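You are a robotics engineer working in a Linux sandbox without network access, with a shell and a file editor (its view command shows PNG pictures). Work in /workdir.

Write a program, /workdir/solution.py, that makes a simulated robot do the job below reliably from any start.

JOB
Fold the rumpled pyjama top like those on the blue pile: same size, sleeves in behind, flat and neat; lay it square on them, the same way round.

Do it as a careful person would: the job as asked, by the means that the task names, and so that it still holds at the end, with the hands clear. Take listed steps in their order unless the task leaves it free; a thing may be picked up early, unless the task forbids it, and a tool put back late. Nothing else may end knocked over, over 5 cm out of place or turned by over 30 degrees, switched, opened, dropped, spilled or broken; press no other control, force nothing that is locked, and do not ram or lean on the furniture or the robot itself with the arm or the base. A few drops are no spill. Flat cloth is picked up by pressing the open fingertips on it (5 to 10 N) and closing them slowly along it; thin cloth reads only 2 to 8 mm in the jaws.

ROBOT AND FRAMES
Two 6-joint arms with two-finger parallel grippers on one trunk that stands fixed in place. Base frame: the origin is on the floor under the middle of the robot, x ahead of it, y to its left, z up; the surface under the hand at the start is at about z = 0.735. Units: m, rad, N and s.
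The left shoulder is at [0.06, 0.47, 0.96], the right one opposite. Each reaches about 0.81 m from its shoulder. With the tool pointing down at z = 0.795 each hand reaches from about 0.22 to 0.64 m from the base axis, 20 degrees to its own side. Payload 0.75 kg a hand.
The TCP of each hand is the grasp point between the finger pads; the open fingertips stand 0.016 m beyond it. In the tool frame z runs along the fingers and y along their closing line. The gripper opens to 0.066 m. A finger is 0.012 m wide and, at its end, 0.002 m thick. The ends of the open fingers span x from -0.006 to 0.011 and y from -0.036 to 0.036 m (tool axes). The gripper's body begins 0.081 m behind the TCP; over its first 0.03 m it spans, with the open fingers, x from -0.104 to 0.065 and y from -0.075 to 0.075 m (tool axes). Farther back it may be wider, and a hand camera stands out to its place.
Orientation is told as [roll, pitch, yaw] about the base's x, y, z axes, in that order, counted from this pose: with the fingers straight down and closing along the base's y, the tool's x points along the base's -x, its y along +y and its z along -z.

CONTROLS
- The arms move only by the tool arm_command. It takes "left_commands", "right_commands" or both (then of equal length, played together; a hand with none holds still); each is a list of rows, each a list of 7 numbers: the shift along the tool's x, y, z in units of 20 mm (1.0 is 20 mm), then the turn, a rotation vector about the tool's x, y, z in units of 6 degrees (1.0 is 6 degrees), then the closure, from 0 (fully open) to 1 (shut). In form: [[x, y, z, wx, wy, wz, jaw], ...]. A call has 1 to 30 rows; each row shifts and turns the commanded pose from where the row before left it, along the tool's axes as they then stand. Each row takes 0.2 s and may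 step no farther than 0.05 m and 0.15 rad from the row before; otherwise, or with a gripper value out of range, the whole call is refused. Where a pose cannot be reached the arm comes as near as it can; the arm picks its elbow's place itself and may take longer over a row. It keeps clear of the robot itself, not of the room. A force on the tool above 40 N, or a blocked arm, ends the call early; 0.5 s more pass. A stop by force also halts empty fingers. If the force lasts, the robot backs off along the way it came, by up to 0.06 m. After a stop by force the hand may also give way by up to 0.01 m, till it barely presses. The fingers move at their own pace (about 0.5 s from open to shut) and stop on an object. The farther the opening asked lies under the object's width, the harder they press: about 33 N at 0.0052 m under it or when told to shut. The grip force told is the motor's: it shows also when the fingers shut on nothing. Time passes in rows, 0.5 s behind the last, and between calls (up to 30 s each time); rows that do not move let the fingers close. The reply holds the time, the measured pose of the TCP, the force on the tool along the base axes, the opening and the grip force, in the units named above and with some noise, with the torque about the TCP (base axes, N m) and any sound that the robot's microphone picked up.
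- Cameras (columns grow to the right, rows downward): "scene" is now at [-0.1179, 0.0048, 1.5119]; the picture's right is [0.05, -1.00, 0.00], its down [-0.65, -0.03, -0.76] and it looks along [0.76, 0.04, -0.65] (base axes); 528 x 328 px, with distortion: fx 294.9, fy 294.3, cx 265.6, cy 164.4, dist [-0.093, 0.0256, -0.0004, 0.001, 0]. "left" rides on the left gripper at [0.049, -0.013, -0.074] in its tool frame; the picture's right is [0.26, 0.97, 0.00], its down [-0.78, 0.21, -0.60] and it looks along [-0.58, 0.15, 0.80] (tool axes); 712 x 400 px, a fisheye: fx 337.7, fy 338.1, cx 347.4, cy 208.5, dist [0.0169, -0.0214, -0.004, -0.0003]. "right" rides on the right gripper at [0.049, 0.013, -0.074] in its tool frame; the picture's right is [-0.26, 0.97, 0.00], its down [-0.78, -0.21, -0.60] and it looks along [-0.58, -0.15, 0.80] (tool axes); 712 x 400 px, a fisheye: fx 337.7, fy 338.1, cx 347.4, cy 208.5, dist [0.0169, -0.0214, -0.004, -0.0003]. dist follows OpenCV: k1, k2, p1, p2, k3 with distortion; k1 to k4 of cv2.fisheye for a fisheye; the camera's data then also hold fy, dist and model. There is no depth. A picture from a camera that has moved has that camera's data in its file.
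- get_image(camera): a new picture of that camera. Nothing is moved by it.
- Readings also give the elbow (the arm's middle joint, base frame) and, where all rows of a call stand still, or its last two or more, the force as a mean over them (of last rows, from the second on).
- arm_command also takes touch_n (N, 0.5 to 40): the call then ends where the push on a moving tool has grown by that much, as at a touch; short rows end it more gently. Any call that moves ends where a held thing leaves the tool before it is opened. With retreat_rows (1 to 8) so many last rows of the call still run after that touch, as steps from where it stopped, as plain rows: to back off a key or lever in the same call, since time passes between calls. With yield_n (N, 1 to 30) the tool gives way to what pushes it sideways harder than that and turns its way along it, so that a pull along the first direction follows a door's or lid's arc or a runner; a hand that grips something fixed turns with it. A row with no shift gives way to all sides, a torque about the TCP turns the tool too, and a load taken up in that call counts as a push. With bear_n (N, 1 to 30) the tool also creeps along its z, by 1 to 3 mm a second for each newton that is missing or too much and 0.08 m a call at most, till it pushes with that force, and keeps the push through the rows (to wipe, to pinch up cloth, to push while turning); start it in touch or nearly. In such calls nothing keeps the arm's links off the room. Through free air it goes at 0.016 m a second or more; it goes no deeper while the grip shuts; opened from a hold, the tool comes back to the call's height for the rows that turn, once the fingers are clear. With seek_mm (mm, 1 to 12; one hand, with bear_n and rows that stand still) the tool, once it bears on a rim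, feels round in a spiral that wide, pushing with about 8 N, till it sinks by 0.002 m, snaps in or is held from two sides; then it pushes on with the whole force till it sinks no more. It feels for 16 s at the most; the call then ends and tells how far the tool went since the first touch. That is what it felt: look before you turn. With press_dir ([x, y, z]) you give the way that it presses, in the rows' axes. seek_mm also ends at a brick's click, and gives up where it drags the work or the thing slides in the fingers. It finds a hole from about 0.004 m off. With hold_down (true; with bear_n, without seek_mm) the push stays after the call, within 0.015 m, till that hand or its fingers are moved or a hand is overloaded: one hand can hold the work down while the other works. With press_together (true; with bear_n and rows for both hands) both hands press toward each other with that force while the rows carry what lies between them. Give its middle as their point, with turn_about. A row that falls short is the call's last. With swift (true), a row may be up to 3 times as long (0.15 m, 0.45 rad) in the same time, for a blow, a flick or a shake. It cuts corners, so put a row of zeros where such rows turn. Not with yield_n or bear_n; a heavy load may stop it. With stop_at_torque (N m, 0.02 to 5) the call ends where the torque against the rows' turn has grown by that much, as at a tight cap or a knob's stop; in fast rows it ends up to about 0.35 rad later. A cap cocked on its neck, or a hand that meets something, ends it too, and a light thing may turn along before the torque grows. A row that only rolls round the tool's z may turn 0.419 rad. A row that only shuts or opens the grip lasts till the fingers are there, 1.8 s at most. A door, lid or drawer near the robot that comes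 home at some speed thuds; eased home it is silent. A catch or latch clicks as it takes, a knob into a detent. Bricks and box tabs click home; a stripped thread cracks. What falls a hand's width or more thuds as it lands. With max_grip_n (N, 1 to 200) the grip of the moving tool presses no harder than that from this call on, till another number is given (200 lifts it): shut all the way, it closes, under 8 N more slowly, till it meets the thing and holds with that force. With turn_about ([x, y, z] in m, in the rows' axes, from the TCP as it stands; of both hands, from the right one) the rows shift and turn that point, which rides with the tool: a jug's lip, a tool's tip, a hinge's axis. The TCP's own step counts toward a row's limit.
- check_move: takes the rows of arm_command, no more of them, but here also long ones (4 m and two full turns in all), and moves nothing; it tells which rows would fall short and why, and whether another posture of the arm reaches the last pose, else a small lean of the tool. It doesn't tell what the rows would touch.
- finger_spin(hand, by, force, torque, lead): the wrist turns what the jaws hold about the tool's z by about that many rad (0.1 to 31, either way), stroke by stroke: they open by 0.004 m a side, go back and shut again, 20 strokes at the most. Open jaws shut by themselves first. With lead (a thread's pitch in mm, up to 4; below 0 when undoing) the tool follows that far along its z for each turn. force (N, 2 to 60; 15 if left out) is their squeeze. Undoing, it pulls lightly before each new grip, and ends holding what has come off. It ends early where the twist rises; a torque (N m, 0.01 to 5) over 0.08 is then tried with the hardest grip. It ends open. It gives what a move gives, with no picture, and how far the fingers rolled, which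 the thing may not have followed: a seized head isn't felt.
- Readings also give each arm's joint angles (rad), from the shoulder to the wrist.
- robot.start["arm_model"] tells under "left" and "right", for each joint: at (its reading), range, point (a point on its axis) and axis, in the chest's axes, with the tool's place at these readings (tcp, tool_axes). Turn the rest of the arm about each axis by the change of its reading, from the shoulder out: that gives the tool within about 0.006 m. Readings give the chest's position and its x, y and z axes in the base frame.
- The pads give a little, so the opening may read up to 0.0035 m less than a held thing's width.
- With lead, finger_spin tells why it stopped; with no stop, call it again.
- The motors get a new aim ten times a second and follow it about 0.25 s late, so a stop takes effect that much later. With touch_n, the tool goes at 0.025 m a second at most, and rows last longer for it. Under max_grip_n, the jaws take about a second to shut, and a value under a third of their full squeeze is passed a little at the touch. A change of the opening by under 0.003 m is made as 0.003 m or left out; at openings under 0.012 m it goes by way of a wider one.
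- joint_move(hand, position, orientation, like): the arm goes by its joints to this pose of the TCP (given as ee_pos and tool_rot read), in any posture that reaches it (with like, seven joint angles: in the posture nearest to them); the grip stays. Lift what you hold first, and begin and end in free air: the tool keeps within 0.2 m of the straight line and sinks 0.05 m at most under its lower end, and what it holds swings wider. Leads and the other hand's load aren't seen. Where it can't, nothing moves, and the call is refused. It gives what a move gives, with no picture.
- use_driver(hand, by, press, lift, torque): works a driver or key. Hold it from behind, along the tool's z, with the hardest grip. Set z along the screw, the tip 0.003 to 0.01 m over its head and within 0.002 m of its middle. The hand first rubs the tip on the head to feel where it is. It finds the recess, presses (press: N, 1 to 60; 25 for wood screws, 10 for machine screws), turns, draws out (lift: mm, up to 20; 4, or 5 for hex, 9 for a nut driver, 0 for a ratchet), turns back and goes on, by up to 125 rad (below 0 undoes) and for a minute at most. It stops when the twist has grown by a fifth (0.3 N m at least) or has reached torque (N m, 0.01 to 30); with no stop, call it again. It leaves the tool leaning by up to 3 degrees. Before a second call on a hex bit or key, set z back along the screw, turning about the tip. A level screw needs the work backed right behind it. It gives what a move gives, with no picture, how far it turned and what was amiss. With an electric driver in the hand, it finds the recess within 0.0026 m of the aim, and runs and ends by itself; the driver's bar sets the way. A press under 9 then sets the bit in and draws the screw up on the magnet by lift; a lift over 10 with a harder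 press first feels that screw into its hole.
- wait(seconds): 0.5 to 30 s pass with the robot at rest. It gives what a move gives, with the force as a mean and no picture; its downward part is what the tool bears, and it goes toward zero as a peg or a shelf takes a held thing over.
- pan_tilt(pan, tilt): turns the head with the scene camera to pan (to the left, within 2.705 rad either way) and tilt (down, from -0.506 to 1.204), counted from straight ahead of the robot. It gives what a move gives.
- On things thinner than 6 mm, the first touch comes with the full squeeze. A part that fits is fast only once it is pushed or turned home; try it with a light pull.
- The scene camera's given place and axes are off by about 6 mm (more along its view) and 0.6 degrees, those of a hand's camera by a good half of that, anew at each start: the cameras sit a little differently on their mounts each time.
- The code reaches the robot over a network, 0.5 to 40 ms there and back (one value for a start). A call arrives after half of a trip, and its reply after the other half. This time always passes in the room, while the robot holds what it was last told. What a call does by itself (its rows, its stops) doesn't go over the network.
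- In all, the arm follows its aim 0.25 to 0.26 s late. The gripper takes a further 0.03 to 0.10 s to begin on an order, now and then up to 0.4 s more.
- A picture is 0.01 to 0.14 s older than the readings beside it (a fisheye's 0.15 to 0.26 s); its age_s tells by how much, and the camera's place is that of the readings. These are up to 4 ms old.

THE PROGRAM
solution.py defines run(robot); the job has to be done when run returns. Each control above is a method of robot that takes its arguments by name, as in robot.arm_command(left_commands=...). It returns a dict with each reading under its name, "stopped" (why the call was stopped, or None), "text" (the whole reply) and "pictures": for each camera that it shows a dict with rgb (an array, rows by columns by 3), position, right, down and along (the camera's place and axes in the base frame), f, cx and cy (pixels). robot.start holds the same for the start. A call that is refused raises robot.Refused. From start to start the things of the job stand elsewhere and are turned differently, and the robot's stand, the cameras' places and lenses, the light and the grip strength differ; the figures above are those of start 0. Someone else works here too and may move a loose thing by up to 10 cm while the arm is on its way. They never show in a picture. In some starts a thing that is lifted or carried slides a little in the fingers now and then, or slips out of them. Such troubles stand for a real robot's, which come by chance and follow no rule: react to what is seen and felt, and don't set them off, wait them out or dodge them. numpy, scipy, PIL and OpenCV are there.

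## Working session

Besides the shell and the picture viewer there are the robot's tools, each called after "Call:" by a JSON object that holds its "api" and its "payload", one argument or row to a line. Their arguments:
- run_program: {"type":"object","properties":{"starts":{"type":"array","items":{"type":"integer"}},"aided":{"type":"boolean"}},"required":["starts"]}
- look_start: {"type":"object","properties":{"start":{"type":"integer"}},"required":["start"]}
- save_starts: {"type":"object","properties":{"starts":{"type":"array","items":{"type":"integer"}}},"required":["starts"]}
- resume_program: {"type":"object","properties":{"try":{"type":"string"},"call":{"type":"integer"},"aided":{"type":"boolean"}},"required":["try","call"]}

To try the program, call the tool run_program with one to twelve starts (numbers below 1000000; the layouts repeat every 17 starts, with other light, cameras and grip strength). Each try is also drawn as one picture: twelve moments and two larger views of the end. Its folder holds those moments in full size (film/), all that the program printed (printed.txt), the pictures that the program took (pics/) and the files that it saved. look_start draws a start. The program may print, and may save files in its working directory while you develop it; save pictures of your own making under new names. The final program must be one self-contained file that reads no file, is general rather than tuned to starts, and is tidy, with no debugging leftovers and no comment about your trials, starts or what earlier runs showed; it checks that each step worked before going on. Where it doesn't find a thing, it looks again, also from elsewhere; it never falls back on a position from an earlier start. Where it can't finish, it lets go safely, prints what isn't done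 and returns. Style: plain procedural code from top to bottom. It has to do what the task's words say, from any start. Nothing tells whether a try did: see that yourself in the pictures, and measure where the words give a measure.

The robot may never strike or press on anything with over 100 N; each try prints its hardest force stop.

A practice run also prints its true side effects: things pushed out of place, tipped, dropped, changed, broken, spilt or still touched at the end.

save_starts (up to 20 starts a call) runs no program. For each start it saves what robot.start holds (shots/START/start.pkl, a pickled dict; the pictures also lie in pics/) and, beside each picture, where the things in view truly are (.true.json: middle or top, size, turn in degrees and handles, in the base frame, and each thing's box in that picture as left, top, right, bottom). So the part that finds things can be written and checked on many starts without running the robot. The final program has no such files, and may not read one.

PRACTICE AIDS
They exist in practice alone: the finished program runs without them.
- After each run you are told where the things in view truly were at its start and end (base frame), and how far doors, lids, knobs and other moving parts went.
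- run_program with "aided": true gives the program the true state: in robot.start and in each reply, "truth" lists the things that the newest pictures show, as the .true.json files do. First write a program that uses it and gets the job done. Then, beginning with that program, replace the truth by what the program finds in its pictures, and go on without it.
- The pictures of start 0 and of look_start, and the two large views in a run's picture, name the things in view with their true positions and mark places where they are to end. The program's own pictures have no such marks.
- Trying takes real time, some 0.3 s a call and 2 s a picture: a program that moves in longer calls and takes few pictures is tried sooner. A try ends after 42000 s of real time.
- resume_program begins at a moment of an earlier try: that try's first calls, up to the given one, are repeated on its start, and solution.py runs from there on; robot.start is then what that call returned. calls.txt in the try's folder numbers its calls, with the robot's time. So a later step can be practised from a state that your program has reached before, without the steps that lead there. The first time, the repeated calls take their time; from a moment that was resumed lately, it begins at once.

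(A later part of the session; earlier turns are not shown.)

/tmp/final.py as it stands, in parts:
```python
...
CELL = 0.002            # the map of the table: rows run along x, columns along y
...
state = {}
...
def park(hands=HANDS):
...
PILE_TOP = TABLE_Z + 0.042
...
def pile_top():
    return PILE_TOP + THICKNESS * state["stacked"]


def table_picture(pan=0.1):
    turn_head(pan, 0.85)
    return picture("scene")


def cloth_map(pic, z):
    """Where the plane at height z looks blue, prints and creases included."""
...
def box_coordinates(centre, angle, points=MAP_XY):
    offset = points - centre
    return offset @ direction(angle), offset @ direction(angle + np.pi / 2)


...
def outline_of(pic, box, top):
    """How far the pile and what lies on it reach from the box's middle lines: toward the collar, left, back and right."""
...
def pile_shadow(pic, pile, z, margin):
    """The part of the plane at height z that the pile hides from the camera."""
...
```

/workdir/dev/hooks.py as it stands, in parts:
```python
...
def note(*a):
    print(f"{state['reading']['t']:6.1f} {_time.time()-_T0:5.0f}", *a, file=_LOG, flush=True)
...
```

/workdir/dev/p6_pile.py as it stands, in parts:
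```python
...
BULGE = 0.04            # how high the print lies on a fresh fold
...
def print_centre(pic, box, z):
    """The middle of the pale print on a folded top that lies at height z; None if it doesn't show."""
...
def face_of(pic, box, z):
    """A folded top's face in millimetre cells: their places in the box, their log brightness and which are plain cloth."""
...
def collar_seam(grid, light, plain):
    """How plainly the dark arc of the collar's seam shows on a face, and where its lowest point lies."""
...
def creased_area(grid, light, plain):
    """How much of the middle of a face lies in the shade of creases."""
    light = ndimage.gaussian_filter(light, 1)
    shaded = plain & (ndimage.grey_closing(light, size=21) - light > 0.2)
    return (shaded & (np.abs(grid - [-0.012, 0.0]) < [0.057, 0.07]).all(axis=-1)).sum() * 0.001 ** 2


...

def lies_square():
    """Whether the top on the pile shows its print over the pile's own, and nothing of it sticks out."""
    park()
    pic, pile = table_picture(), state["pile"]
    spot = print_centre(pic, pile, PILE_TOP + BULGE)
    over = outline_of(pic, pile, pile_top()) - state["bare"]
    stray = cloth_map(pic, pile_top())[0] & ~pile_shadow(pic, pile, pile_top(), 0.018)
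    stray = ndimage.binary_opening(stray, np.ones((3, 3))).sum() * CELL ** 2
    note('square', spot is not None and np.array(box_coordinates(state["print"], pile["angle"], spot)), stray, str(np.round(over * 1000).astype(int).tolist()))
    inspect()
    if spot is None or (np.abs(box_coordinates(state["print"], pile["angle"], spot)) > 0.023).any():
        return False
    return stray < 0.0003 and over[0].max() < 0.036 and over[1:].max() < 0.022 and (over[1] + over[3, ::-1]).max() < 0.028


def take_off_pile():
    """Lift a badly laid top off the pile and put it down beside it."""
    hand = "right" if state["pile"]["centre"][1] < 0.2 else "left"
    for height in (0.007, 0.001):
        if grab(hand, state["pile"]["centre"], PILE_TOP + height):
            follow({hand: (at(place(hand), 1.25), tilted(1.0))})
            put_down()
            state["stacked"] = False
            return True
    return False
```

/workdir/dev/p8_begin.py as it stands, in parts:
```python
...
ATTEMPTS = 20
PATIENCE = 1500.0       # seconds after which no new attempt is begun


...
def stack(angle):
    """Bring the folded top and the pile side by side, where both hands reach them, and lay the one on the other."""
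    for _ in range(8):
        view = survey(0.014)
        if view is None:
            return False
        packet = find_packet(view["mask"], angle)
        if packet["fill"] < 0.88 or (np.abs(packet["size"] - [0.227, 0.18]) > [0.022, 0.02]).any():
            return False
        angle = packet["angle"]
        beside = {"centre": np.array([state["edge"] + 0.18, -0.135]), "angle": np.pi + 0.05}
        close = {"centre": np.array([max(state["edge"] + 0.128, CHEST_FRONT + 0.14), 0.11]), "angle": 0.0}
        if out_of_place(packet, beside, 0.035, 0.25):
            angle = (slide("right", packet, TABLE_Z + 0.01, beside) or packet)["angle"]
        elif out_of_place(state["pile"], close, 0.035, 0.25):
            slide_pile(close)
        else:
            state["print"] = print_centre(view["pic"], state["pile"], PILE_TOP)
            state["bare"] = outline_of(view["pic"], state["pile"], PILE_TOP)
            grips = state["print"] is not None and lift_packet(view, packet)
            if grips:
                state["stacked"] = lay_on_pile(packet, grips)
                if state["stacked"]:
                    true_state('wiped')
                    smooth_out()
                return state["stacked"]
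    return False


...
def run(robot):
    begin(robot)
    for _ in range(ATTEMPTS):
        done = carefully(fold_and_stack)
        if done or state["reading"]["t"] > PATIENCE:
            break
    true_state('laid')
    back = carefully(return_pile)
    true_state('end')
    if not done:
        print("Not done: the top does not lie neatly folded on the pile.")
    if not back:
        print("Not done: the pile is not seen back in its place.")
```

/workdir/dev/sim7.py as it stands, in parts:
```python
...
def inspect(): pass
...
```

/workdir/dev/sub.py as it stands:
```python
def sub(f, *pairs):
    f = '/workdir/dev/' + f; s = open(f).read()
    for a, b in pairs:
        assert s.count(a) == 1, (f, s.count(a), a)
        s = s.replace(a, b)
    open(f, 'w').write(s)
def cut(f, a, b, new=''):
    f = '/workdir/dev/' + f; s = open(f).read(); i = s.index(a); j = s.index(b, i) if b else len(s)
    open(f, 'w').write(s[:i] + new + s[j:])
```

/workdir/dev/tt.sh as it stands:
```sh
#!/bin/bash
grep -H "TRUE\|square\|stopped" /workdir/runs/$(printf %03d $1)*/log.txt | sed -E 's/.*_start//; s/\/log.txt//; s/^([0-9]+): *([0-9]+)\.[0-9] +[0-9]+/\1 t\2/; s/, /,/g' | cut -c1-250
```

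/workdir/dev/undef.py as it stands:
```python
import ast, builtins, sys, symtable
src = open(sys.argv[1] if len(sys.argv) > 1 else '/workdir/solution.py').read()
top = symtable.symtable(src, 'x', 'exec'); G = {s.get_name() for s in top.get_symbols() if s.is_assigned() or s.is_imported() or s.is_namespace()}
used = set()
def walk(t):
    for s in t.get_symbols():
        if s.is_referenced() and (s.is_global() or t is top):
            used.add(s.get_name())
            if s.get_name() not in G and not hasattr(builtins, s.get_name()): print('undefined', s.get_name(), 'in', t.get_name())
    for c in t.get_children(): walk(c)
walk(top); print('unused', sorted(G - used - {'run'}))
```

```bash
cd /workdir/dev; cat > /tmp/e.py <<'EOF'
from sub import *
cut('p6_pile.py', 'def lies_square():', 'def take_off_pile():', '''def lies_square():
    """Whether the top on the pile is smooth, has its print and its collar over the pile's own, and nothing of it sticks out."""
    park()
    pic, pile = table_picture(), state["pile"]
    spot = print_centre(pic, pile, PILE_TOP + BULGE)
    face = face_of(pic, pile, PILE_TOP + BULGE / 2)
    (seam, collar), (own_seam, own_collar) = collar_seam(*face), state["collar"]
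    over = outline_of(pic, pile, pile_top()) - state["bare"]
    stray = cloth_map(pic, pile_top())[0] & ~pile_shadow(pic, pile, pile_top(), 0.018)
    stray = ndimage.binary_opening(stray, np.ones((3, 3))).sum() * CELL ** 2
    note('square', spot is not None and np.array(box_coordinates(state["print"], pile["angle"], spot)), stray, 'collar', round(seam / own_seam, 2), collar - own_collar, creased_area(*face), str(np.round(over * 1000).astype(int).tolist()))
    inspect()
    if spot is None or (np.abs(box_coordinates(state["print"], pile["angle"], spot)) > 0.023).any():
        return False
    if seam < 0.56 * own_seam or (np.abs(collar - own_collar) > 0.021).any() or creased_area(*face) > 0.00015:
        return False
    return stray < 0.0003 and over[0].max() < 0.036 and over[1:].max() < 0.022 and (over[1] + over[3, ::-1]).max() < 0.028


''')
sub('p8_begin.py', ('''            state["bare"] = outline_of(''', '''            state["collar"] = collar_seam(*face_of(view["pic"], state["pile"], PILE_TOP))
            state["bare"] = outline_of('''))
EOF
PYTHONPATH=. python3 /tmp/e.py; grep -n "def take_off_pile" -B4 -A3 p6_pile.py; cat sub.py; ./tt.sh 49 | cut -c1-260; cat sz.py; cat hooks.py
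```

```text
239-        return False
240-    return stray < 0.0003 and over[0].max() < 0.036 and over[1:].max() < 0.022 and (over[1] + over[3, ::-1]).max() < 0.028
241-
242-
243:def take_off_pile():
244-    """Lift a badly laid top off the pile and put it down beside it."""
245-    hand = "right" if state["pile"]["centre"][1] < 0.2 else "left"
246-    for height in (0.007, 0.001):
def sub(f, *pairs):
    f = '/workdir/dev/' + f; s = open(f).read()
    for a, b in pairs:
        assert s.count(a) == 1, (f, s.count(a), a)
        s = s.replace(a, b)
    open(f, 'w').write(s)
def cut(f, a, b, new=''):
    f = '/workdir/dev/' + f; s = open(f).read(); i = s.index(a); j = s.index(b, i) if b else len(s)
    open(f, 'w').write(s[:i] + new + s[j:])
136 t294 TRUE wiped centre [-22,-3,14] top 46 corners [[-122,-79,13],[-110,97,7],[61,-105,2],[80,78,24]] neck [80,-11,13] hem [56,77,16] [68,-64,11] 0.25
136 t313 square [-0.012  0.019] 0.0 [[4,-8,-10,-10,-8,2,10],[-6,-4,0,2,6,8,10],[-4,-2,-8,-8,-5,-4,-2],[4,8,10,10,9,10,-2]]
136 t319 TRUE laid centre [-22,-3,14] top 38 corners [[-122,-79,12],[-110,97,7],[61,-105,3],[80,79,23]] neck [80,-10,8] hem [57,77,16] [68,-64,12] 0.25
136 t331 TRUE end centre [-23,1,13] top 41 corners [[-116,-83,19],[-112,99,5],[64,-103,9],[79,84,26]] neck [79,-3,6] hem [58,83,16] [68,-61,13] 0.26
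137 t208 TRUE wiped centre [-14,-6,15] top 42 corners [[-103,-96,17],[-98,81,13],[89,90,5],[90,-83,8]] neck [80,-12,12] hem [75,37,8] [86,-20,10] 0.25
137 t227 square [-0.004  0.002] 0.0 [[12,-5,-2,0,-1,-1,2],[4,4,5,4,-1,-2,-2],[-2,-1,0,-1,-2,-2,-2],[6,7,3,2,1,-1,-1]]
137 t233 TRUE laid centre [-13,-6,14] top 41 corners [[-103,-96,17],[-98,81,13],[89,91,5],[91,-84,6]] neck [80,-12,13] hem [75,38,7] [86,-20,10] 0.25
137 t246 TRUE end centre [-12,-3,13] top 41 corners [[-103,-91,20],[-95,84,18],[89,91,2],[91,-84,5]] neck [83,-12,12] hem [78,40,5] [87,-18,10] 0.25
139 t387 TRUE wiped centre [-7,0,14] top 48 corners [[-104,-77,18],[-90,97,17],[78,-102,7],[106,67,11]] neck [87,-33,22] hem [90,31,18] [95,-38,20] 0.25
139 t406 square [-0.005 -0.003] 0.0 [[12,2,4,14,24,19,20],[-8,-5,0,1,3,8,7],[-1,0,1,0,-1,-2,0],[0,0,1,0,0,0,4]]
139 t412 TRUE laid centre [-7,0,14] top 43 corners [[-104,-77,19],[-90,97,18],[78,-102,7],[107,68,6]] neck [92,-31,14] hem [90,30,18] [97,-39,15] 0.25
139 t424 TRUE end centre [-6,3,13] top 38 corners [[-97,-78,17],[-91,102,15],[78,-104,7],[108,68,8]] neck [92,-28,12] hem [89,35,16] [97,-40,11] 0.25
140 t230 TRUE wiped centre [6,1,14] top 48 corners [[-92,90,14],[-77,-86,16],[102,-82,14],[117,87,5]] neck [105,-10,16] hem [94,37,10] [111,-9,14] 0.25
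140 t250 square [ 0.007 -0.002] 0.0 [[41,26,26,27,23,21,22],[8,11,11,9,8,5,2],[0,-1,0,-1,0,1,1],[2,4,2,-1,-2,-1,-4]]
140 t262   #167 3  r[0.428 0.094 0.809] e[ 8. -2.  9.] F[ 9. 15.  3.] w19.0 q4=-0.0 !! stopped in row 2 (right hand): the held thing left the tool; the commanded pose is now the measured one
140 t604 TRUE wiped centre [-1,1,13] top 45 corners [[-98,90,7],[-89,-87,11],[86,-91,3],[101,80,7]] neck [104,2,13] hem [90,47,20] [93,-38,15] 0.25
140 t624 square [0.007 0.007] 0.0 [[28,21,22,19,13,14,27],[4,8,10,8,6,5,3],[0,-1,0,0,0,0,-1],[0,2,0,-1,-2,-1,0]]
140 t630 TRUE laid centre [0,1,13] top 35 corners [[-97,89,8],[-88,-87,12],[90,-89,15],[96,85,30]] neck [105,3,9] hem [93,48,15] [94,-38,12] 0.26
140 t642 TRUE end centre [1,3,12] top 37 corners [[-95,92,6],[-88,-84,17],[88,-92,3],[97,86,32]] neck [105,5,9] hem [93,49,15] [94,-37,11] 0.26
141 t298 TRUE wiped centre [-13,-8,13] top 43 corners [[-110,-91,6],[-97,95,10],[88,-87,29],[102,62,6]] neck [98,-23,3] hem [92,39,8] [66,-57,12] 0.27
141 t318 square [-0.005  0.001] 0.0 [[16,-4,1,6,16,16,6],[-3,0,6,8,8,11,12],[-1,-1,-2,-3,-5,-7,-8],[6,10,13,12,9,6,4]]
141 t323 TRUE laid centre [-12,-8,13] top 37 corners [[-110,-91,7],[-97,95,11],[89,-88,27],[102,63,4]] neck [99,-23,1] hem [92,39,6] [66,-57,12] 0.27
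141 t335 TRUE end centre [-11,-6,12] top 38 corners [[-108,-91,10],[-98,95,11],[93,-81,26],[101,68,4]] neck [100,-17,1] hem [91,43,6] [67,-54,11] 0.27
143 t239 TRUE wiped centre [-14,3,14] top 37 corners [[-117,89,1],[-92,-89,18],[79,-84,14],[86,104,19]] neck [96,23,6] hem [76,61,11] [81,-31,9] 0.27
143 t258 square [-0.005  0.022] 0.0 [[10,9,15,2,0,4,14],[19,18,16,13,10,10,7],[0,-1,-1,-2,-2,-4,-2],[-4,2,2,1,-1,-2,-4]]
143 t264 TRUE laid centre [-14,3,14] top 37 corners [[-117,89,1],[-92,-89,18],[81,-83,14],[87,103,19]] neck [96,23,5] hem [76,61,11] [81,-30,8] 0.27
143 t277 TRUE end centre [-12,8,13] top 45 corners [[-115,91,3],[-88,-80,32],[83,-79,20],[88,109,7]] neck [98,30,1] hem [78,67,9] [80,-28,6] 0.27
144 t204 TRUE wiped centre [-19,5,17] top 51 corners [[-116,-54,25],[-93,99,6],[56,-98,4],[92,70,7]] neck [90,-8,6] hem [76,29,10] [73,-28,10] 0.24
144 t223 square [-0.005  0.016] 0.0 [[8,6,-8,-4,6,12,10],[-6,-2,0,2,4,4,6],[-4,-2,-4,-2,-2,0,0],[0,2,2,0,0,2,-4]]
144 t228 TRUE laid centre [-18,5,16] top 45 corners [[-116,-54,25],[-93,99,6],[56,-98,3],[91,77,21]] neck [90,-7,1] hem [77,29,10] [74,-28,9] 0.24
144 t241 TRUE end centre [-18,7,15] top 43 corners [[-121,-40,21],[-94,100,5],[57,-98,1],[91,81,18]] neck [90,-3,1] hem [78,33,9] [74,-25,10] 0.25
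146 t214 TRUE wiped centre [-13,5,14] top 39 corners [[-115,-67,17],[-86,103,13],[80,-80,16],[88,85,12]] neck [88,-4,21] hem [80,4,15] [78,-19,13] 0.24
146 t234 square [-0.001  0.011] 0.0 [[-2,1,1,7,8,14,14],[4,3,4,7,11,14,8],[-1,-2,0,0,-2,-4,-3],[0,0,0,0,-1,0,-2]]
146 t239 TRUE laid centre [-13,5,14] top 39 corners [[-115,-67,17],[-86,103,13],[80,-80,16],[88,85,10]] neck [89,-4,20] hem [80,4,15] [78,-19,13] 0.24
146 t251 TRUE end centre [-13,6,13] top 38 corners [[-112,-67,23],[-87,103,15],[82,-83,10],[89,86,14]] neck [92,1,17] hem [80,5,15] [78,-17,12] 0.25
148 t222 TRUE wiped centre [-15,-4,13] top 47 corners [[-105,-94,19],[-100,82,13],[92,-81,21],[97,81,10]] neck [82,3,19] hem [72,36,6] [81,-18,10] 0.26
148 t240 square [-0.007 -0.001] 0.0 [[14,10,0,1,-3,-4,3],[0,7,12,13,5,0,0],[0,0,0,0,0,0,0],[9,12,10,8,5,2,-2]]
148 t246 TRUE laid centre [-14,-5,13] top 38 corners [[-104,-94,19],[-100,82,14],[93,-83,19],[97,81,10]] neck [83,3,18] hem [72,36,5] [81,-18,9] 0.26
148 t258 TRUE end centre [-12,-2,12] top 39 corners [[-103,-93,23],[-101,83,11],[94,-86,16],[94,88,16]] neck [86,3,15] hem [77,39,5] [82,-18,8] 0.27
149 t221 TRUE wiped centre [-6,-1,15] top 49 corners [[-94,-89,20],[-92,85,13],[83,-89,12],[100,87,15]] neck [92,-7,14] hem [93,35,15] [90,-26,10] 0.25
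149 t241 square [0.005 0.005] 0.0 [[14,2,6,7,10,14,16],[2,4,4,4,2,0,-2],[-2,-2,-2,-1,-2,-2,-2],[-2,6,3,2,-1,0,-2]]
149 t247 TRUE laid centre [-5,-2,15] top 39 corners [[-94,-90,18],[-91,85,15],[85,-91,2],[100,87,15]] neck [95,-6,12] hem [94,36,13] [91,-25,8] 0.25
149 t259 TRUE end centre [190,211,13] top 44 corners [[68,229,8],[178,88,30],[223,343,13],[316,189,2]] neck [274,268,11] hem [248,298,13] [281,246,8] 0.25
150 t205 TRUE wiped centre [-9,-3,14] top 41 corners [[-99,80,6],[-94,-92,18],[86,92,10],[94,-85,13]] neck [94,-4,17] hem [76,36,16] [91,-26,12] 0.25
150 t225 square [0.002 0.004] 0.0 [[20,10,10,12,8,10,14],[2,2,4,2,2,0,-2],[-2,-1,0,-2,-2,-2,0],[-2,6,4,2,2,0,-2]]
150 t230 TRUE laid centre [-9,-3,14] top 39 corners [[-99,80,6],[-94,-92,18],[85,92,10],[94,-85,12]] neck [95,-3,14] hem [77,36,16] [91,-26,11] 0.26
150 t243 TRUE end centre [-5,4,12] top 42 corners [[-99,88,7],[-90,-84,25],[89,100,-4],[96,-88,9]] neck [100,8,9] hem [81,48,14] [94,-24,10] 0.26
152 t194   #125 14  r[ 0.351 -0.209  0.758] e[-30.  -3.   8.] F[ 4. -1. -1.] w51.8 q4=-0.1 !! stopped in row 8 (right hand): the force on the tool passed its limit at 51 N (the readings are from after the stop); the commanded pose is now the measured
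152 t225 TRUE wiped centre [-1,4,13] top 46 corners [[-94,92,6],[-90,-90,17],[90,98,11],[102,-76,11]] neck [100,16,20] hem [81,50,17] [93,-21,11] 0.25
152 t245 square [-0.     0.006] 0.0 [[24,29,28,17,18,20,27],[12,9,6,5,4,3,3],[-1,0,0,1,1,0,0],[-1,0,-2,-2,-2,-3,-5]]
152 t251 TRUE laid centre [0,3,13] top 34 corners [[-94,92,6],[-90,-91,15],[89,99,9],[101,-78,9]] neck [105,13,12] hem [82,49,17] [93,-21,11] 0.26
152 t263 TRUE end centre [1,6,13] top 41 corners [[-95,92,7],[-86,-88,24],[90,102,8],[103,-78,8]] neck [106,15,10] hem [82,53,17] [94,-20,10] 0.26
# sz.py RUN START... : collar end before fold_side, held, strip, packet after hem-over
from tst import *
ims=[]; r=int(sys.argv[1])
for s in sys.argv[2:]:
    run=f'/workdir/runs/{r:03d}_start{s}'; st=pickle.load(open(run+'/state.pkl','rb')); last=None; got={}; after=False
    for l in open(run+'/log.txt'):
        m=re.search(r"pic \['(\w+_scene)'\](.*)",l)
        if m:
            nums=[float(x) for x in re.findall(r'-?\d+\.?\d*',m.group(2).split('pile')[0])]
            last=(m.group(1),np.array(nums[:15]).reshape(5,3) if len(nums)>=15 else last[1])
            if after: got[3]=last; after=False
        if ' radius ' in l: got[0]=last
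        if ' excess ' in l: got[1]=last
        if ' widths ' in l: got[2]=last
        if '< fold_hem_over' in l: after=True
    for k in range(4):
        n,T=got[k]; p=remounted(load(f'{run}/pics/{n}.png'),st['mount']); c=T[4]
        im=top_view(p,T,x=(c[0]-0.115,c[0]+(0.26 if k==0 else 0.135)),y=(c[1]-0.04,c[1]+(0.44 if k==0 else 0.28)),cell=0.0015 if k==0 else 0.001).copy(); cv2.putText(im,s,(3,12),0,0.45,(255,0,0)); ims.append(im)
sheet(ims,4)


# ======== dev hooks
import time as _time, pickle as _pickle
_LOG = open('log.txt', 'w')
_T0 = _time.time()
np.set_printoptions(precision=3, suppress=True, linewidth=220)
def note(*a):
    print(f"{state['reading']['t']:6.1f} {_time.time()-_T0:5.0f}", *a, file=_LOG, flush=True)
def _short(v):
    if isinstance(v, np.ndarray): return str(v) if v.size < 10 else f'<{v.shape}>'
    if isinstance(v, dict): return '<pic>' if 'rgb' in v else '{' + ', '.join(f'{k}:{_short(x)}' for k, x in v.items()) + '}'
    if isinstance(v, (list, tuple)): return '(' + ', '.join(_short(x) for x in v[:8]) + ')'
    if isinstance(v, (float, np.floating)): return f'{v:.3f}'
    return str(v)
def _trace(name):
    f = globals()[name]
    def g(*a, **k):
        r = f(*a, **k)
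        note('<', name, _short(a)[:150], '->', _short(r)[:400])
        return r
    globals()[name] = g
class _Spy:
    def __init__(self, robot): self.robot, self.start, self.Refused, self.n = robot, robot.start, robot.Refused, 0
    def __getattr__(self, name):
        def call(**k):
            r = getattr(self.robot, name)(**k); self.n += 1
            if name == 'get_image':
                T = [t for t in r.get('truth', []) if 'rumpled py' in t['name']]
                if T: state['truth'] = T[0]
                P = [t for t in r.get('truth', []) if t['name'].startswith('folded py')]
                if P: state['true_pile'] = P
                import glob, os
                last = sorted(glob.glob('pics/*' + k['camera'] + '.png'))[-1:]
                note(f'  #{self.n} pic', [os.path.basename(x)[:-4] for x in last], *([T[0].get('own_corners'), T[0].get('neck'), T[0].get('lies_open')] if T else []), *(['pile'] + [(*t['centre'], t['yaw'] + 90) for t in P] if k['camera'] == 'scene' else []))
            elif name == 'arm_command':
                s = ''
                for h in HANDS:
                    if h + '_commands' in k:
                        p = np.array(r[h + '_ee_pos'])
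                        s += f" {h[0]}{p} e{np.round((p - state['aim'][h][0]) * 1000)} F{np.round(r[h + '_contact_force'])} w{r[h + '_width'] * 1000:.1f} q4={r[h + '_joint angles'][4]:.1f}"
                extra = [l for l in r['text'].split('\n') if not l.startswith(('left_', 'right_', 'chest', 'head', 't:', 'left joints', 'right joints', 'stops so'))]
                state['reading'] = r
                note(f'  #{self.n}', len(next(v for q, v in k.items() if 'commands' in q)), s, *(['!!'] + extra if extra else []))
            return r
        return call
_run = run
def run(robot):
    for n in TRACE: _trace(n)
    try:
        _run(_Spy(robot))
    except Exception:
        import traceback
        note(traceback.format_exc()); print('EXC', traceback.format_exc().splitlines()[-1][:150])
    finally:
        _pickle.dump({k: v for k, v in state.items() if k != 'robot'}, open('state.pkl', 'wb'))
```

```bash
cd /workdir/dev; cat > /tmp/e.py <<'EOF'
from sub import *
sub('p8_begin.py', ('''PATIENCE = 1500.0       # seconds after which no new attempt is begun
''', '''PATIENCE = 2000.0       # seconds after which no new attempt is begun
REDO_TIME = 800.0       # so many of them must be left to take a badly laid top off the pile again
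'''), ('''state["reading"]["t"] > PATIENCE:''', '''state["reading"]["t"] > PATIENCE - REDO_TIME * state["stacked"]:'''))
EOF
PYTHONPATH=. python3 /tmp/e.py; echo "PATIENCE = 1100; REDO_TIME = 400" > xv.py; ./build.sh xt.py xv.py; python3 undef.py; cat p3_air.py p2_zfit.py
```

```text
unused ['side_view', 'ticket']


# ---------------------------------------------------------------- shaking out the heap

REACHING = tilted(1.25)
DIAGONAL = 0.495        # from a cuff to the opposite corner of the hem


def hang_pose(hand, z):
    return np.array([0.4, 0.05 if hand == "left" else -0.1, z]), tilted(1.4)


def ready_pose(hand, z):
    return np.array([0.38, SIDE[hand] * 0.16, z]), tilted(1.1), 0.0


def grab(hand, spot, z):
    """Shut the fingers on loose cloth with their tips at this height and lift it a little; True if they hold it."""
    point = at(spot, z + FINGERTIP[2])
    angles = within_reach(hand, point + 0.05 * UP, tilted(0.0))[1]
    follow({hand: (point + 0.13 * UP, angles)}, {hand: (point + 0.03 * UP, angles)}, {hand: (point, angles)})
    set_jaws([hand], 0.35, 0.7, 1.0)
    rise([hand], 0.15)
    if not holding(hand):
        set_jaws([hand], 0.0)
    return holding(hand)


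def pick_heap():
    """Take a shallow hold in the middle of whatever lies there; the hand that has it, or None."""
    for height in (0.027, 0.01, 0.001):
        view = survey(0.006 + height)
        if view is None:
            continue
        depth = ndimage.distance_transform_edt(view["mask"])
        spot = MAP_XY[np.unravel_index(depth.argmax(), depth.shape)]
        hand = "left" if np.linalg.norm(spot - SHOULDER["left"][:2]) < 0.7 or spot[1] > 0 else "right"
        if grab(hand, spot, TABLE_Z + height):
            return hand
    return None


def before_pile(pic, points, margin):
    """Which points the camera sees with the pile behind them."""
    eye, pile = pic["position"], state["pile"]
    behind = eye[:2] + (points - eye)[..., :2] * (eye[2] - PILE_TOP) / np.maximum(eye[2] - points[..., 2:], 0.001)
    return beyond_folded_top(*box_coordinates(pile["centre"], pile["angle"], behind)) < margin


def lowest_in_scene(holder):
    """Roughly where the lower end of what hangs from the hand is; None if nothing shows."""
    turn_head(0.0, 0.52)
    pic = picture("scene")
    drop, aside = np.meshgrid(np.arange(0, 0.66, 0.002), np.arange(-0.14, 0.14, 0.002), indexing="ij")
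    grid = measured(holder)[0] + np.dstack([np.zeros(drop.shape), aside, -drop])
    blue = ndimage.binary_closing(sample(pic, cloth_pixels(pic), grid) > 0.5, iterations=4)
    labels, _ = ndimage.label(blue & ~before_pile(pic, grid, 0.06))
    upper = labels[20:80]
    if not upper.any():
        return None
    cloth = labels == np.bincount(upper[upper > 0]).argmax()
    last = np.flatnonzero(cloth.any(axis=1))[-1]
    return at(grid[last - 3:last + 1][cloth[last - 3:last + 1]].mean(axis=0), grid[last, 0, 2])


def lowest_from_hand(hand, tip, back, under, width, height):
    """Point the fingers at the tip, or so far under it; the camera's place, and the lowest cloth in a window there."""
    point = tip
    for _ in range(3):
        point = tip - under * UP - back * tool_axes(hand, *within_reach(hand, point, REACHING))[:, 2]
    follow({hand: (at(point, max(point[2], 0.86)), REACHING, 0.0)}, rest=1)
    pic = picture(hand)
    up, across = np.meshgrid(np.arange(-height, height, 0.001), np.arange(-width, width, 0.001), indexing="ij")
    grid = tip + up[..., None] * UP + across[..., None] * np.cross(UP, unit((tip - pic["position"]) * [1, 1, 0]))
    red, green, light = hues(pic)
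    red, green = red - state["cast"][hand][0], green - state["cast"][hand][1]
    blue = ndimage.binary_opening((red > 0.42) & (green > 0.36 * red) & (light > 11), np.ones((5, 5)))
    labels, _ = ndimage.label((sample(pic, blue, grid) > 0.5) & ~before_pile(pic, grid, 0.13))
    cloth = (np.bincount(labels.ravel()) > 60)[labels] & (labels > 0)
    if not cloth.any():
        return pic["position"], None
    first = np.argmax(cloth.any(axis=1))
    low = cloth & (up < up[first, 0] + 0.012)
    labels, _ = ndimage.label(low)
    end = grid[labels == labels[first].max()]
    return pic["position"], at(end.mean(axis=0), grid[first, 0, 2])


def find_lowest(holder):
    """The lowest tip of what hangs from the holder, as the free hand sees it from above, from below and from close by."""
    hand, tip = OTHER[holder], lowest_in_scene(holder)
    if tip is None or not holding(holder):
        return None
    for _ in range(4):
        upper, seen = lowest_from_hand(hand, tip, 0.13, -0.005, 0.13, 0.1)
        level, tip = tip[2], tip + 0.1 * UP if seen is None else seen
        if abs(tip[2] - level) < 0.025:
            break
    else:
        return None
    lower, seen = lowest_from_hand(hand, tip, 0.1, 0.06, 0.035, 0.055)
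    if seen is not None:
        share = np.linalg.lstsq(np.column_stack([tip - upper, lower - seen]), lower - upper, rcond=None)[0][0]
        tip = upper + np.clip(share, 0.6, 1.55) * (tip - upper)
    seen = lowest_from_hand(hand, tip, 0.05, 0.01, 0.025, 0.03)[1]
    return tip if seen is None else seen


def hands_apart():
    return np.linalg.norm(measured("left")[0] - measured("right")[0])


def take_lowest(holder):
    """With the free hand, take the lowest tip of what hangs from the holder; the length between them, or None."""
    hand = OTHER[holder]
    for depth, beyond in ((0.024, -0.006), (0.03, -0.02), (0.036, 0.006)):
        state["reading"] = state["robot"].wait(seconds=1.0)
        tip = find_lowest(holder)
        if tip is None:
            return None
        grip = tip + depth * UP + beyond * measured(hand)[1][:, 2]
        take_bearings([hand])
        follow({hand: (grip - (depth + 0.016) * UP, REACHING)}, {hand: (grip, REACHING)}, step=0.03)
        settle([hand])
        set_jaws([hand], 1.0)
        if holding(hand):
            return hands_apart()
        follow({hand: (grip - 0.05 * UP, REACHING, 0.0)}, {hand: ready_pose(hand, grip[2] - 0.03)})
    return None


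def abreast(x, y, z, gap, tilt):
    """Both hands side by side, gap apart."""
    return {hand: (np.array([x, y + SIDE[hand] * gap / 2, z]), tilted(tilt)) for hand in HANDS}


def hand_over(giver, length):
    """Let go with one hand, so that the cloth swings down clear of the other and then hangs from it."""
    taker = OTHER[giver]
    follow(abreast(0.43, 0.0, 1.3, 0.85 * length, 1.3))
    set_jaws([giver], 0.0)
    follow({giver: (place(giver) + [-0.04, SIDE[giver] * 0.08, 0.0], angles_of(giver))},
           {giver: ready_pose(giver, 1.08), taker: hang_pose(taker, 1.5)})
    return taker


def let_go(hands=HANDS, back=0.0):
    """Open the hands, draw the fingers back along their length and rise."""
    set_jaws(hands, 0.5)
    if back:
        follow({hand: (place(hand) - back * measured(hand)[1][:, 2], angles_of(hand)) for hand in hands}, step=0.025)
    rise(hands, 0.09 - back)


def put_down():
    """Lower whatever the hands hold onto the free part of the table and let go."""
    holders = [hand for hand in HANDS if holding(hand)]
    if holders:
        poses = abreast(state["edge"] + 0.2, np.mean(state["lane"]), TABLE_Z + 0.1,
                        min(hands_apart(), 0.3) * (len(holders) - 1), 0.5)
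        follow({hand: (at(pose[0], max(place(hand)[2], 1.28)), tilted(1.0)) if hand in holders else parked(hand)
                for hand, pose in poses.items()}, {hand: poses[hand] for hand in holders})
        set_jaws(holders, 0.0)
        rise(holders, 0.12)


def hanging_widths():
    """How wide the top is a little below the hands that stretch it, and farther down."""
    pic, middle = table_picture(), (measured("left")[0] + measured("right")[0]) / 2
    drop, aside = np.meshgrid([0.11, 0.2], np.arange(-0.25, 0.25, 0.002), indexing="ij")
    lines = middle + np.dstack([np.full(drop.shape, 0.02), aside, -drop])
    widths = 0.002 * sample(pic, ndimage.binary_fill_holes(cloth_pixels(pic)), lines).sum(axis=1)
    note('hanging', *widths)
    return widths


def shake_out(holder, by_tip):
    """Hang the top from its lowest tips in turn till it hangs wide between two far ends; their distance, or None."""
    follow({holder: hang_pose(holder, 1.5 if by_tip else 1.4), OTHER[holder]: ready_pose(OTHER[holder], 1.12)})
    for turns_left in (2, 1, 0) if by_tip else (3, 2, 1, 0):
        length = take_lowest(holder)
        if length is None:
            break
        gap = min(length + 0.06, DIAGONAL)
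        if turns_left < 3:
            follow(abreast(0.5, -0.04, 1.22, gap, 1.2), rest=2)
            if not turns_left or length > 0.385 and hanging_widths()[1] > 0.12:
                return gap
        holder = hand_over(holder, length)
    put_down()
    return None


# ---------------------------------------------------------------- the shape of the top

LENGTH, BODY, FOLD_LINE = 0.42, 0.155, 0.087      # BODY and FOLD_LINE are counted from the middle
COLLAR_RIGHT = -np.pi / 2
NEAR, FAR = -1, 1       # the sides of a top whose collar points to the right
PRINT_SPOT = (0.0, -0.152)
# One half of the outline, as (to the left, toward the collar) from the nape, with the name of the stretch before it.
OPEN_SHAPE = [((0.0, 0.0), ""), ((0.03, 0.002), "neck"), ((0.05, 0.012), "neck"), ((0.065, 0.0), "neck"),
              ((0.145, -0.036), "shoulder"), ((0.245, -0.098), "sleeve"), ((0.193, -0.178), "sleeve"),
              ((BODY, -0.165), "sleeve"), ((BODY, -LENGTH), "side"), ((0.0, -LENGTH), "hem")]
STRIP_SHAPE = OPEN_SHAPE[:4] + [((FOLD_LINE, -0.014), "shoulder"), ((FOLD_LINE, -LENGTH), "side"), ((0.0, -LENGTH), "hem")]


def on_top(fit, points):
    """Table positions of points given as (to the left, toward the collar) from the nape."""
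    axes = np.stack([direction(fit["angle"] + np.pi / 2), direction(fit["angle"])])
    return fit["nape"] + (np.asarray(points) * fit["scale"]) @ axes


def in_top(fit, points):
    along, across = box_coordinates(fit["nape"], fit["angle"], points)
    return np.stack([across, along], axis=-1) / fit["scale"]


def lookup(layer, points):
    cells = (np.asarray(points) - MAP_XY[0, 0]) / CELL
    return ndimage.map_coordinates(np.asarray(layer, float), np.moveaxis(cells, -1, 0), order=1, mode="nearest")


def depth_in(mask):
    """The distance from the outline: above 0 inside, below 0 outside."""
    return CELL * ndimage.gaussian_filter(ndimage.distance_transform_edt(mask) - ndimage.distance_transform_edt(~mask), 1)


def half_shape(side, folded):
    return STRIP_SHAPE if side in folded else OPEN_SHAPE


def outline_samples(folded):
    """Points along the outline of a top with these sides folded in, their outward normals and their (name, side)."""
    points, normals, names = [], [], []
    for side in (1, -1):
        shape = half_shape(side, folded)
        for (start, _), (end, name) in zip(shape, shape[1:]):
            edge = np.subtract(end, start)
            count = int(np.ceil(np.linalg.norm(edge) / 0.008))
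            for share in (np.arange(count) + 0.5) / count:
                points.append((start + share * edge) * [side, 1])
                normals.append(unit([-edge[1], edge[0]]) * [side, 1])
                names.append((name, side))
    return np.array(points), np.array(normals), names


def rough_fits(mask, folded, angles):
    """The best place of the shape for each angle, as (score, angle, nape)."""
    polygon = [(side * a, b + 0.2) for side in (1, -1) for (a, b), _ in half_shape(side, folded)[::side]]
    image, step = mask[::2, ::2].astype(np.float32), 2 * CELL
    for angle in angles:
        corners = on_top({"nape": 0.0, "angle": angle, "scale": 1.0}, polygon) / step + 75
        inside = cv2.fillPoly(np.zeros((151, 151), np.uint8), [np.round(corners[:, ::-1]).astype(np.int32)], 1)
        depth = ndimage.distance_transform_edt(inside) - ndimage.distance_transform_edt(1 - inside)
        kernel = np.clip(depth / 2, -1, 1) * np.clip(2 - np.abs(depth) / 3, 0, 1) + 0.3 * inside
        score = cv2.filter2D(image, -1, kernel.astype(np.float32), borderType=cv2.BORDER_CONSTANT)
        row, column = np.unravel_index(score.argmax(), score.shape)
        yield score.max(), angle, MAP_XY[2 * row, 2 * column] + 0.2 * direction(angle)


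def fit_top(mask, folded, near_angle, leeway=0.53):
    """Where the top lies, and for each (name, side) how much of that stretch of its outline shows."""
    angles = near_angle + np.arange(-leeway, leeway, 0.088)
    depth = depth_in(mask)
    points, normals, names = outline_samples(folded)

    def as_fit(values):
        return {"nape": values[:2], "angle": values[2], "scale": 1 + [0.02, 0.06] * np.tanh(values[3:])}

    def showing(values, tolerance):
        inner, rim, outer = (lookup(depth, on_top(as_fit(values), points + way * normals)) for way in (-0.008, 0, 0.008))
        return (np.abs(rim) < tolerance) & (inner - outer > 0.009)

    fits = []
    for _, angle, nape in sorted(rough_fits(mask, folded, angles), key=lambda fit: -fit[0])[:6]:
        values = np.array([*nape, angle, 0.0, 0.0])
        for tolerance in (0.02, 0.012, 0.008):
            rim = points[showing(values, tolerance)]
            values = optimize.least_squares(
                lambda v: np.hstack([lookup(depth, on_top(as_fit(v), rim)) / 0.004, 2 * v[3:]]),
                values, loss="soft_l1", x_scale=[0.01, 0.01, 0.05, 1, 1], max_nfev=15).x
        shown = showing(values, np.array([0.022 if name == "side" else 0.013 for name, _ in names]))
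        parts = {part: np.mean([seen for seen, name in zip(shown, names) if name == part]) for part in set(names)}
        fits.append(dict(as_fit(values), score=showing(values, 0.008).mean(), shows=parts, folded=folded))
    return max(fits, key=lambda fit: fit["score"])


def collar_middle(mask, fit):
    """How far to the left of the fitted nape the collar lies: its two tips stand out from the outline."""
    def reach(across):
        points = np.stack(np.meshgrid(across, np.arange(-0.04, 0.04, 0.001), indexing="ij"), axis=-1)
        return 0.001 * lookup(mask, on_top(fit, points)).sum(axis=1)
    ways = np.arange(-0.045, 0.046, 0.001)
    score = sum(np.clip(reach(ways + tip) - reach(ways + tip + beside), -0.01, 0.01)
                for tip in (-0.051, 0.051) for beside in (-0.02, -0.01, 0.01, 0.02))
    return ways[ndimage.gaussian_filter(score, 2).argmax()]


def beside_collar(mask, fit):
    """How far the cloth reaches from the middle of the collar to the near side and to the far side."""
    spot = on_top(fit, (collar_middle(mask, fit), -0.06))
    return [way_out(mask, spot, fit["angle"] + side * np.pi / 2) for side in (NEAR, FAR)]


def tip_of(mask, way):
    """The cloth's farthest point in a direction, and the middle of the cloth around that point."""
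    cloth = MAP_XY[mask]
    tip = cloth[np.argmax(cloth @ way)]
    return tip, cloth[np.linalg.norm(cloth - tip, axis=1) < 0.045].mean(axis=0)


def face_up(view, fit):
    near = np.linalg.norm(in_top(fit, MAP_XY[view["print"]]) - PRINT_SPOT, axis=1) < 0.05
    return near.sum() * CELL ** 2 > 0.0001
```

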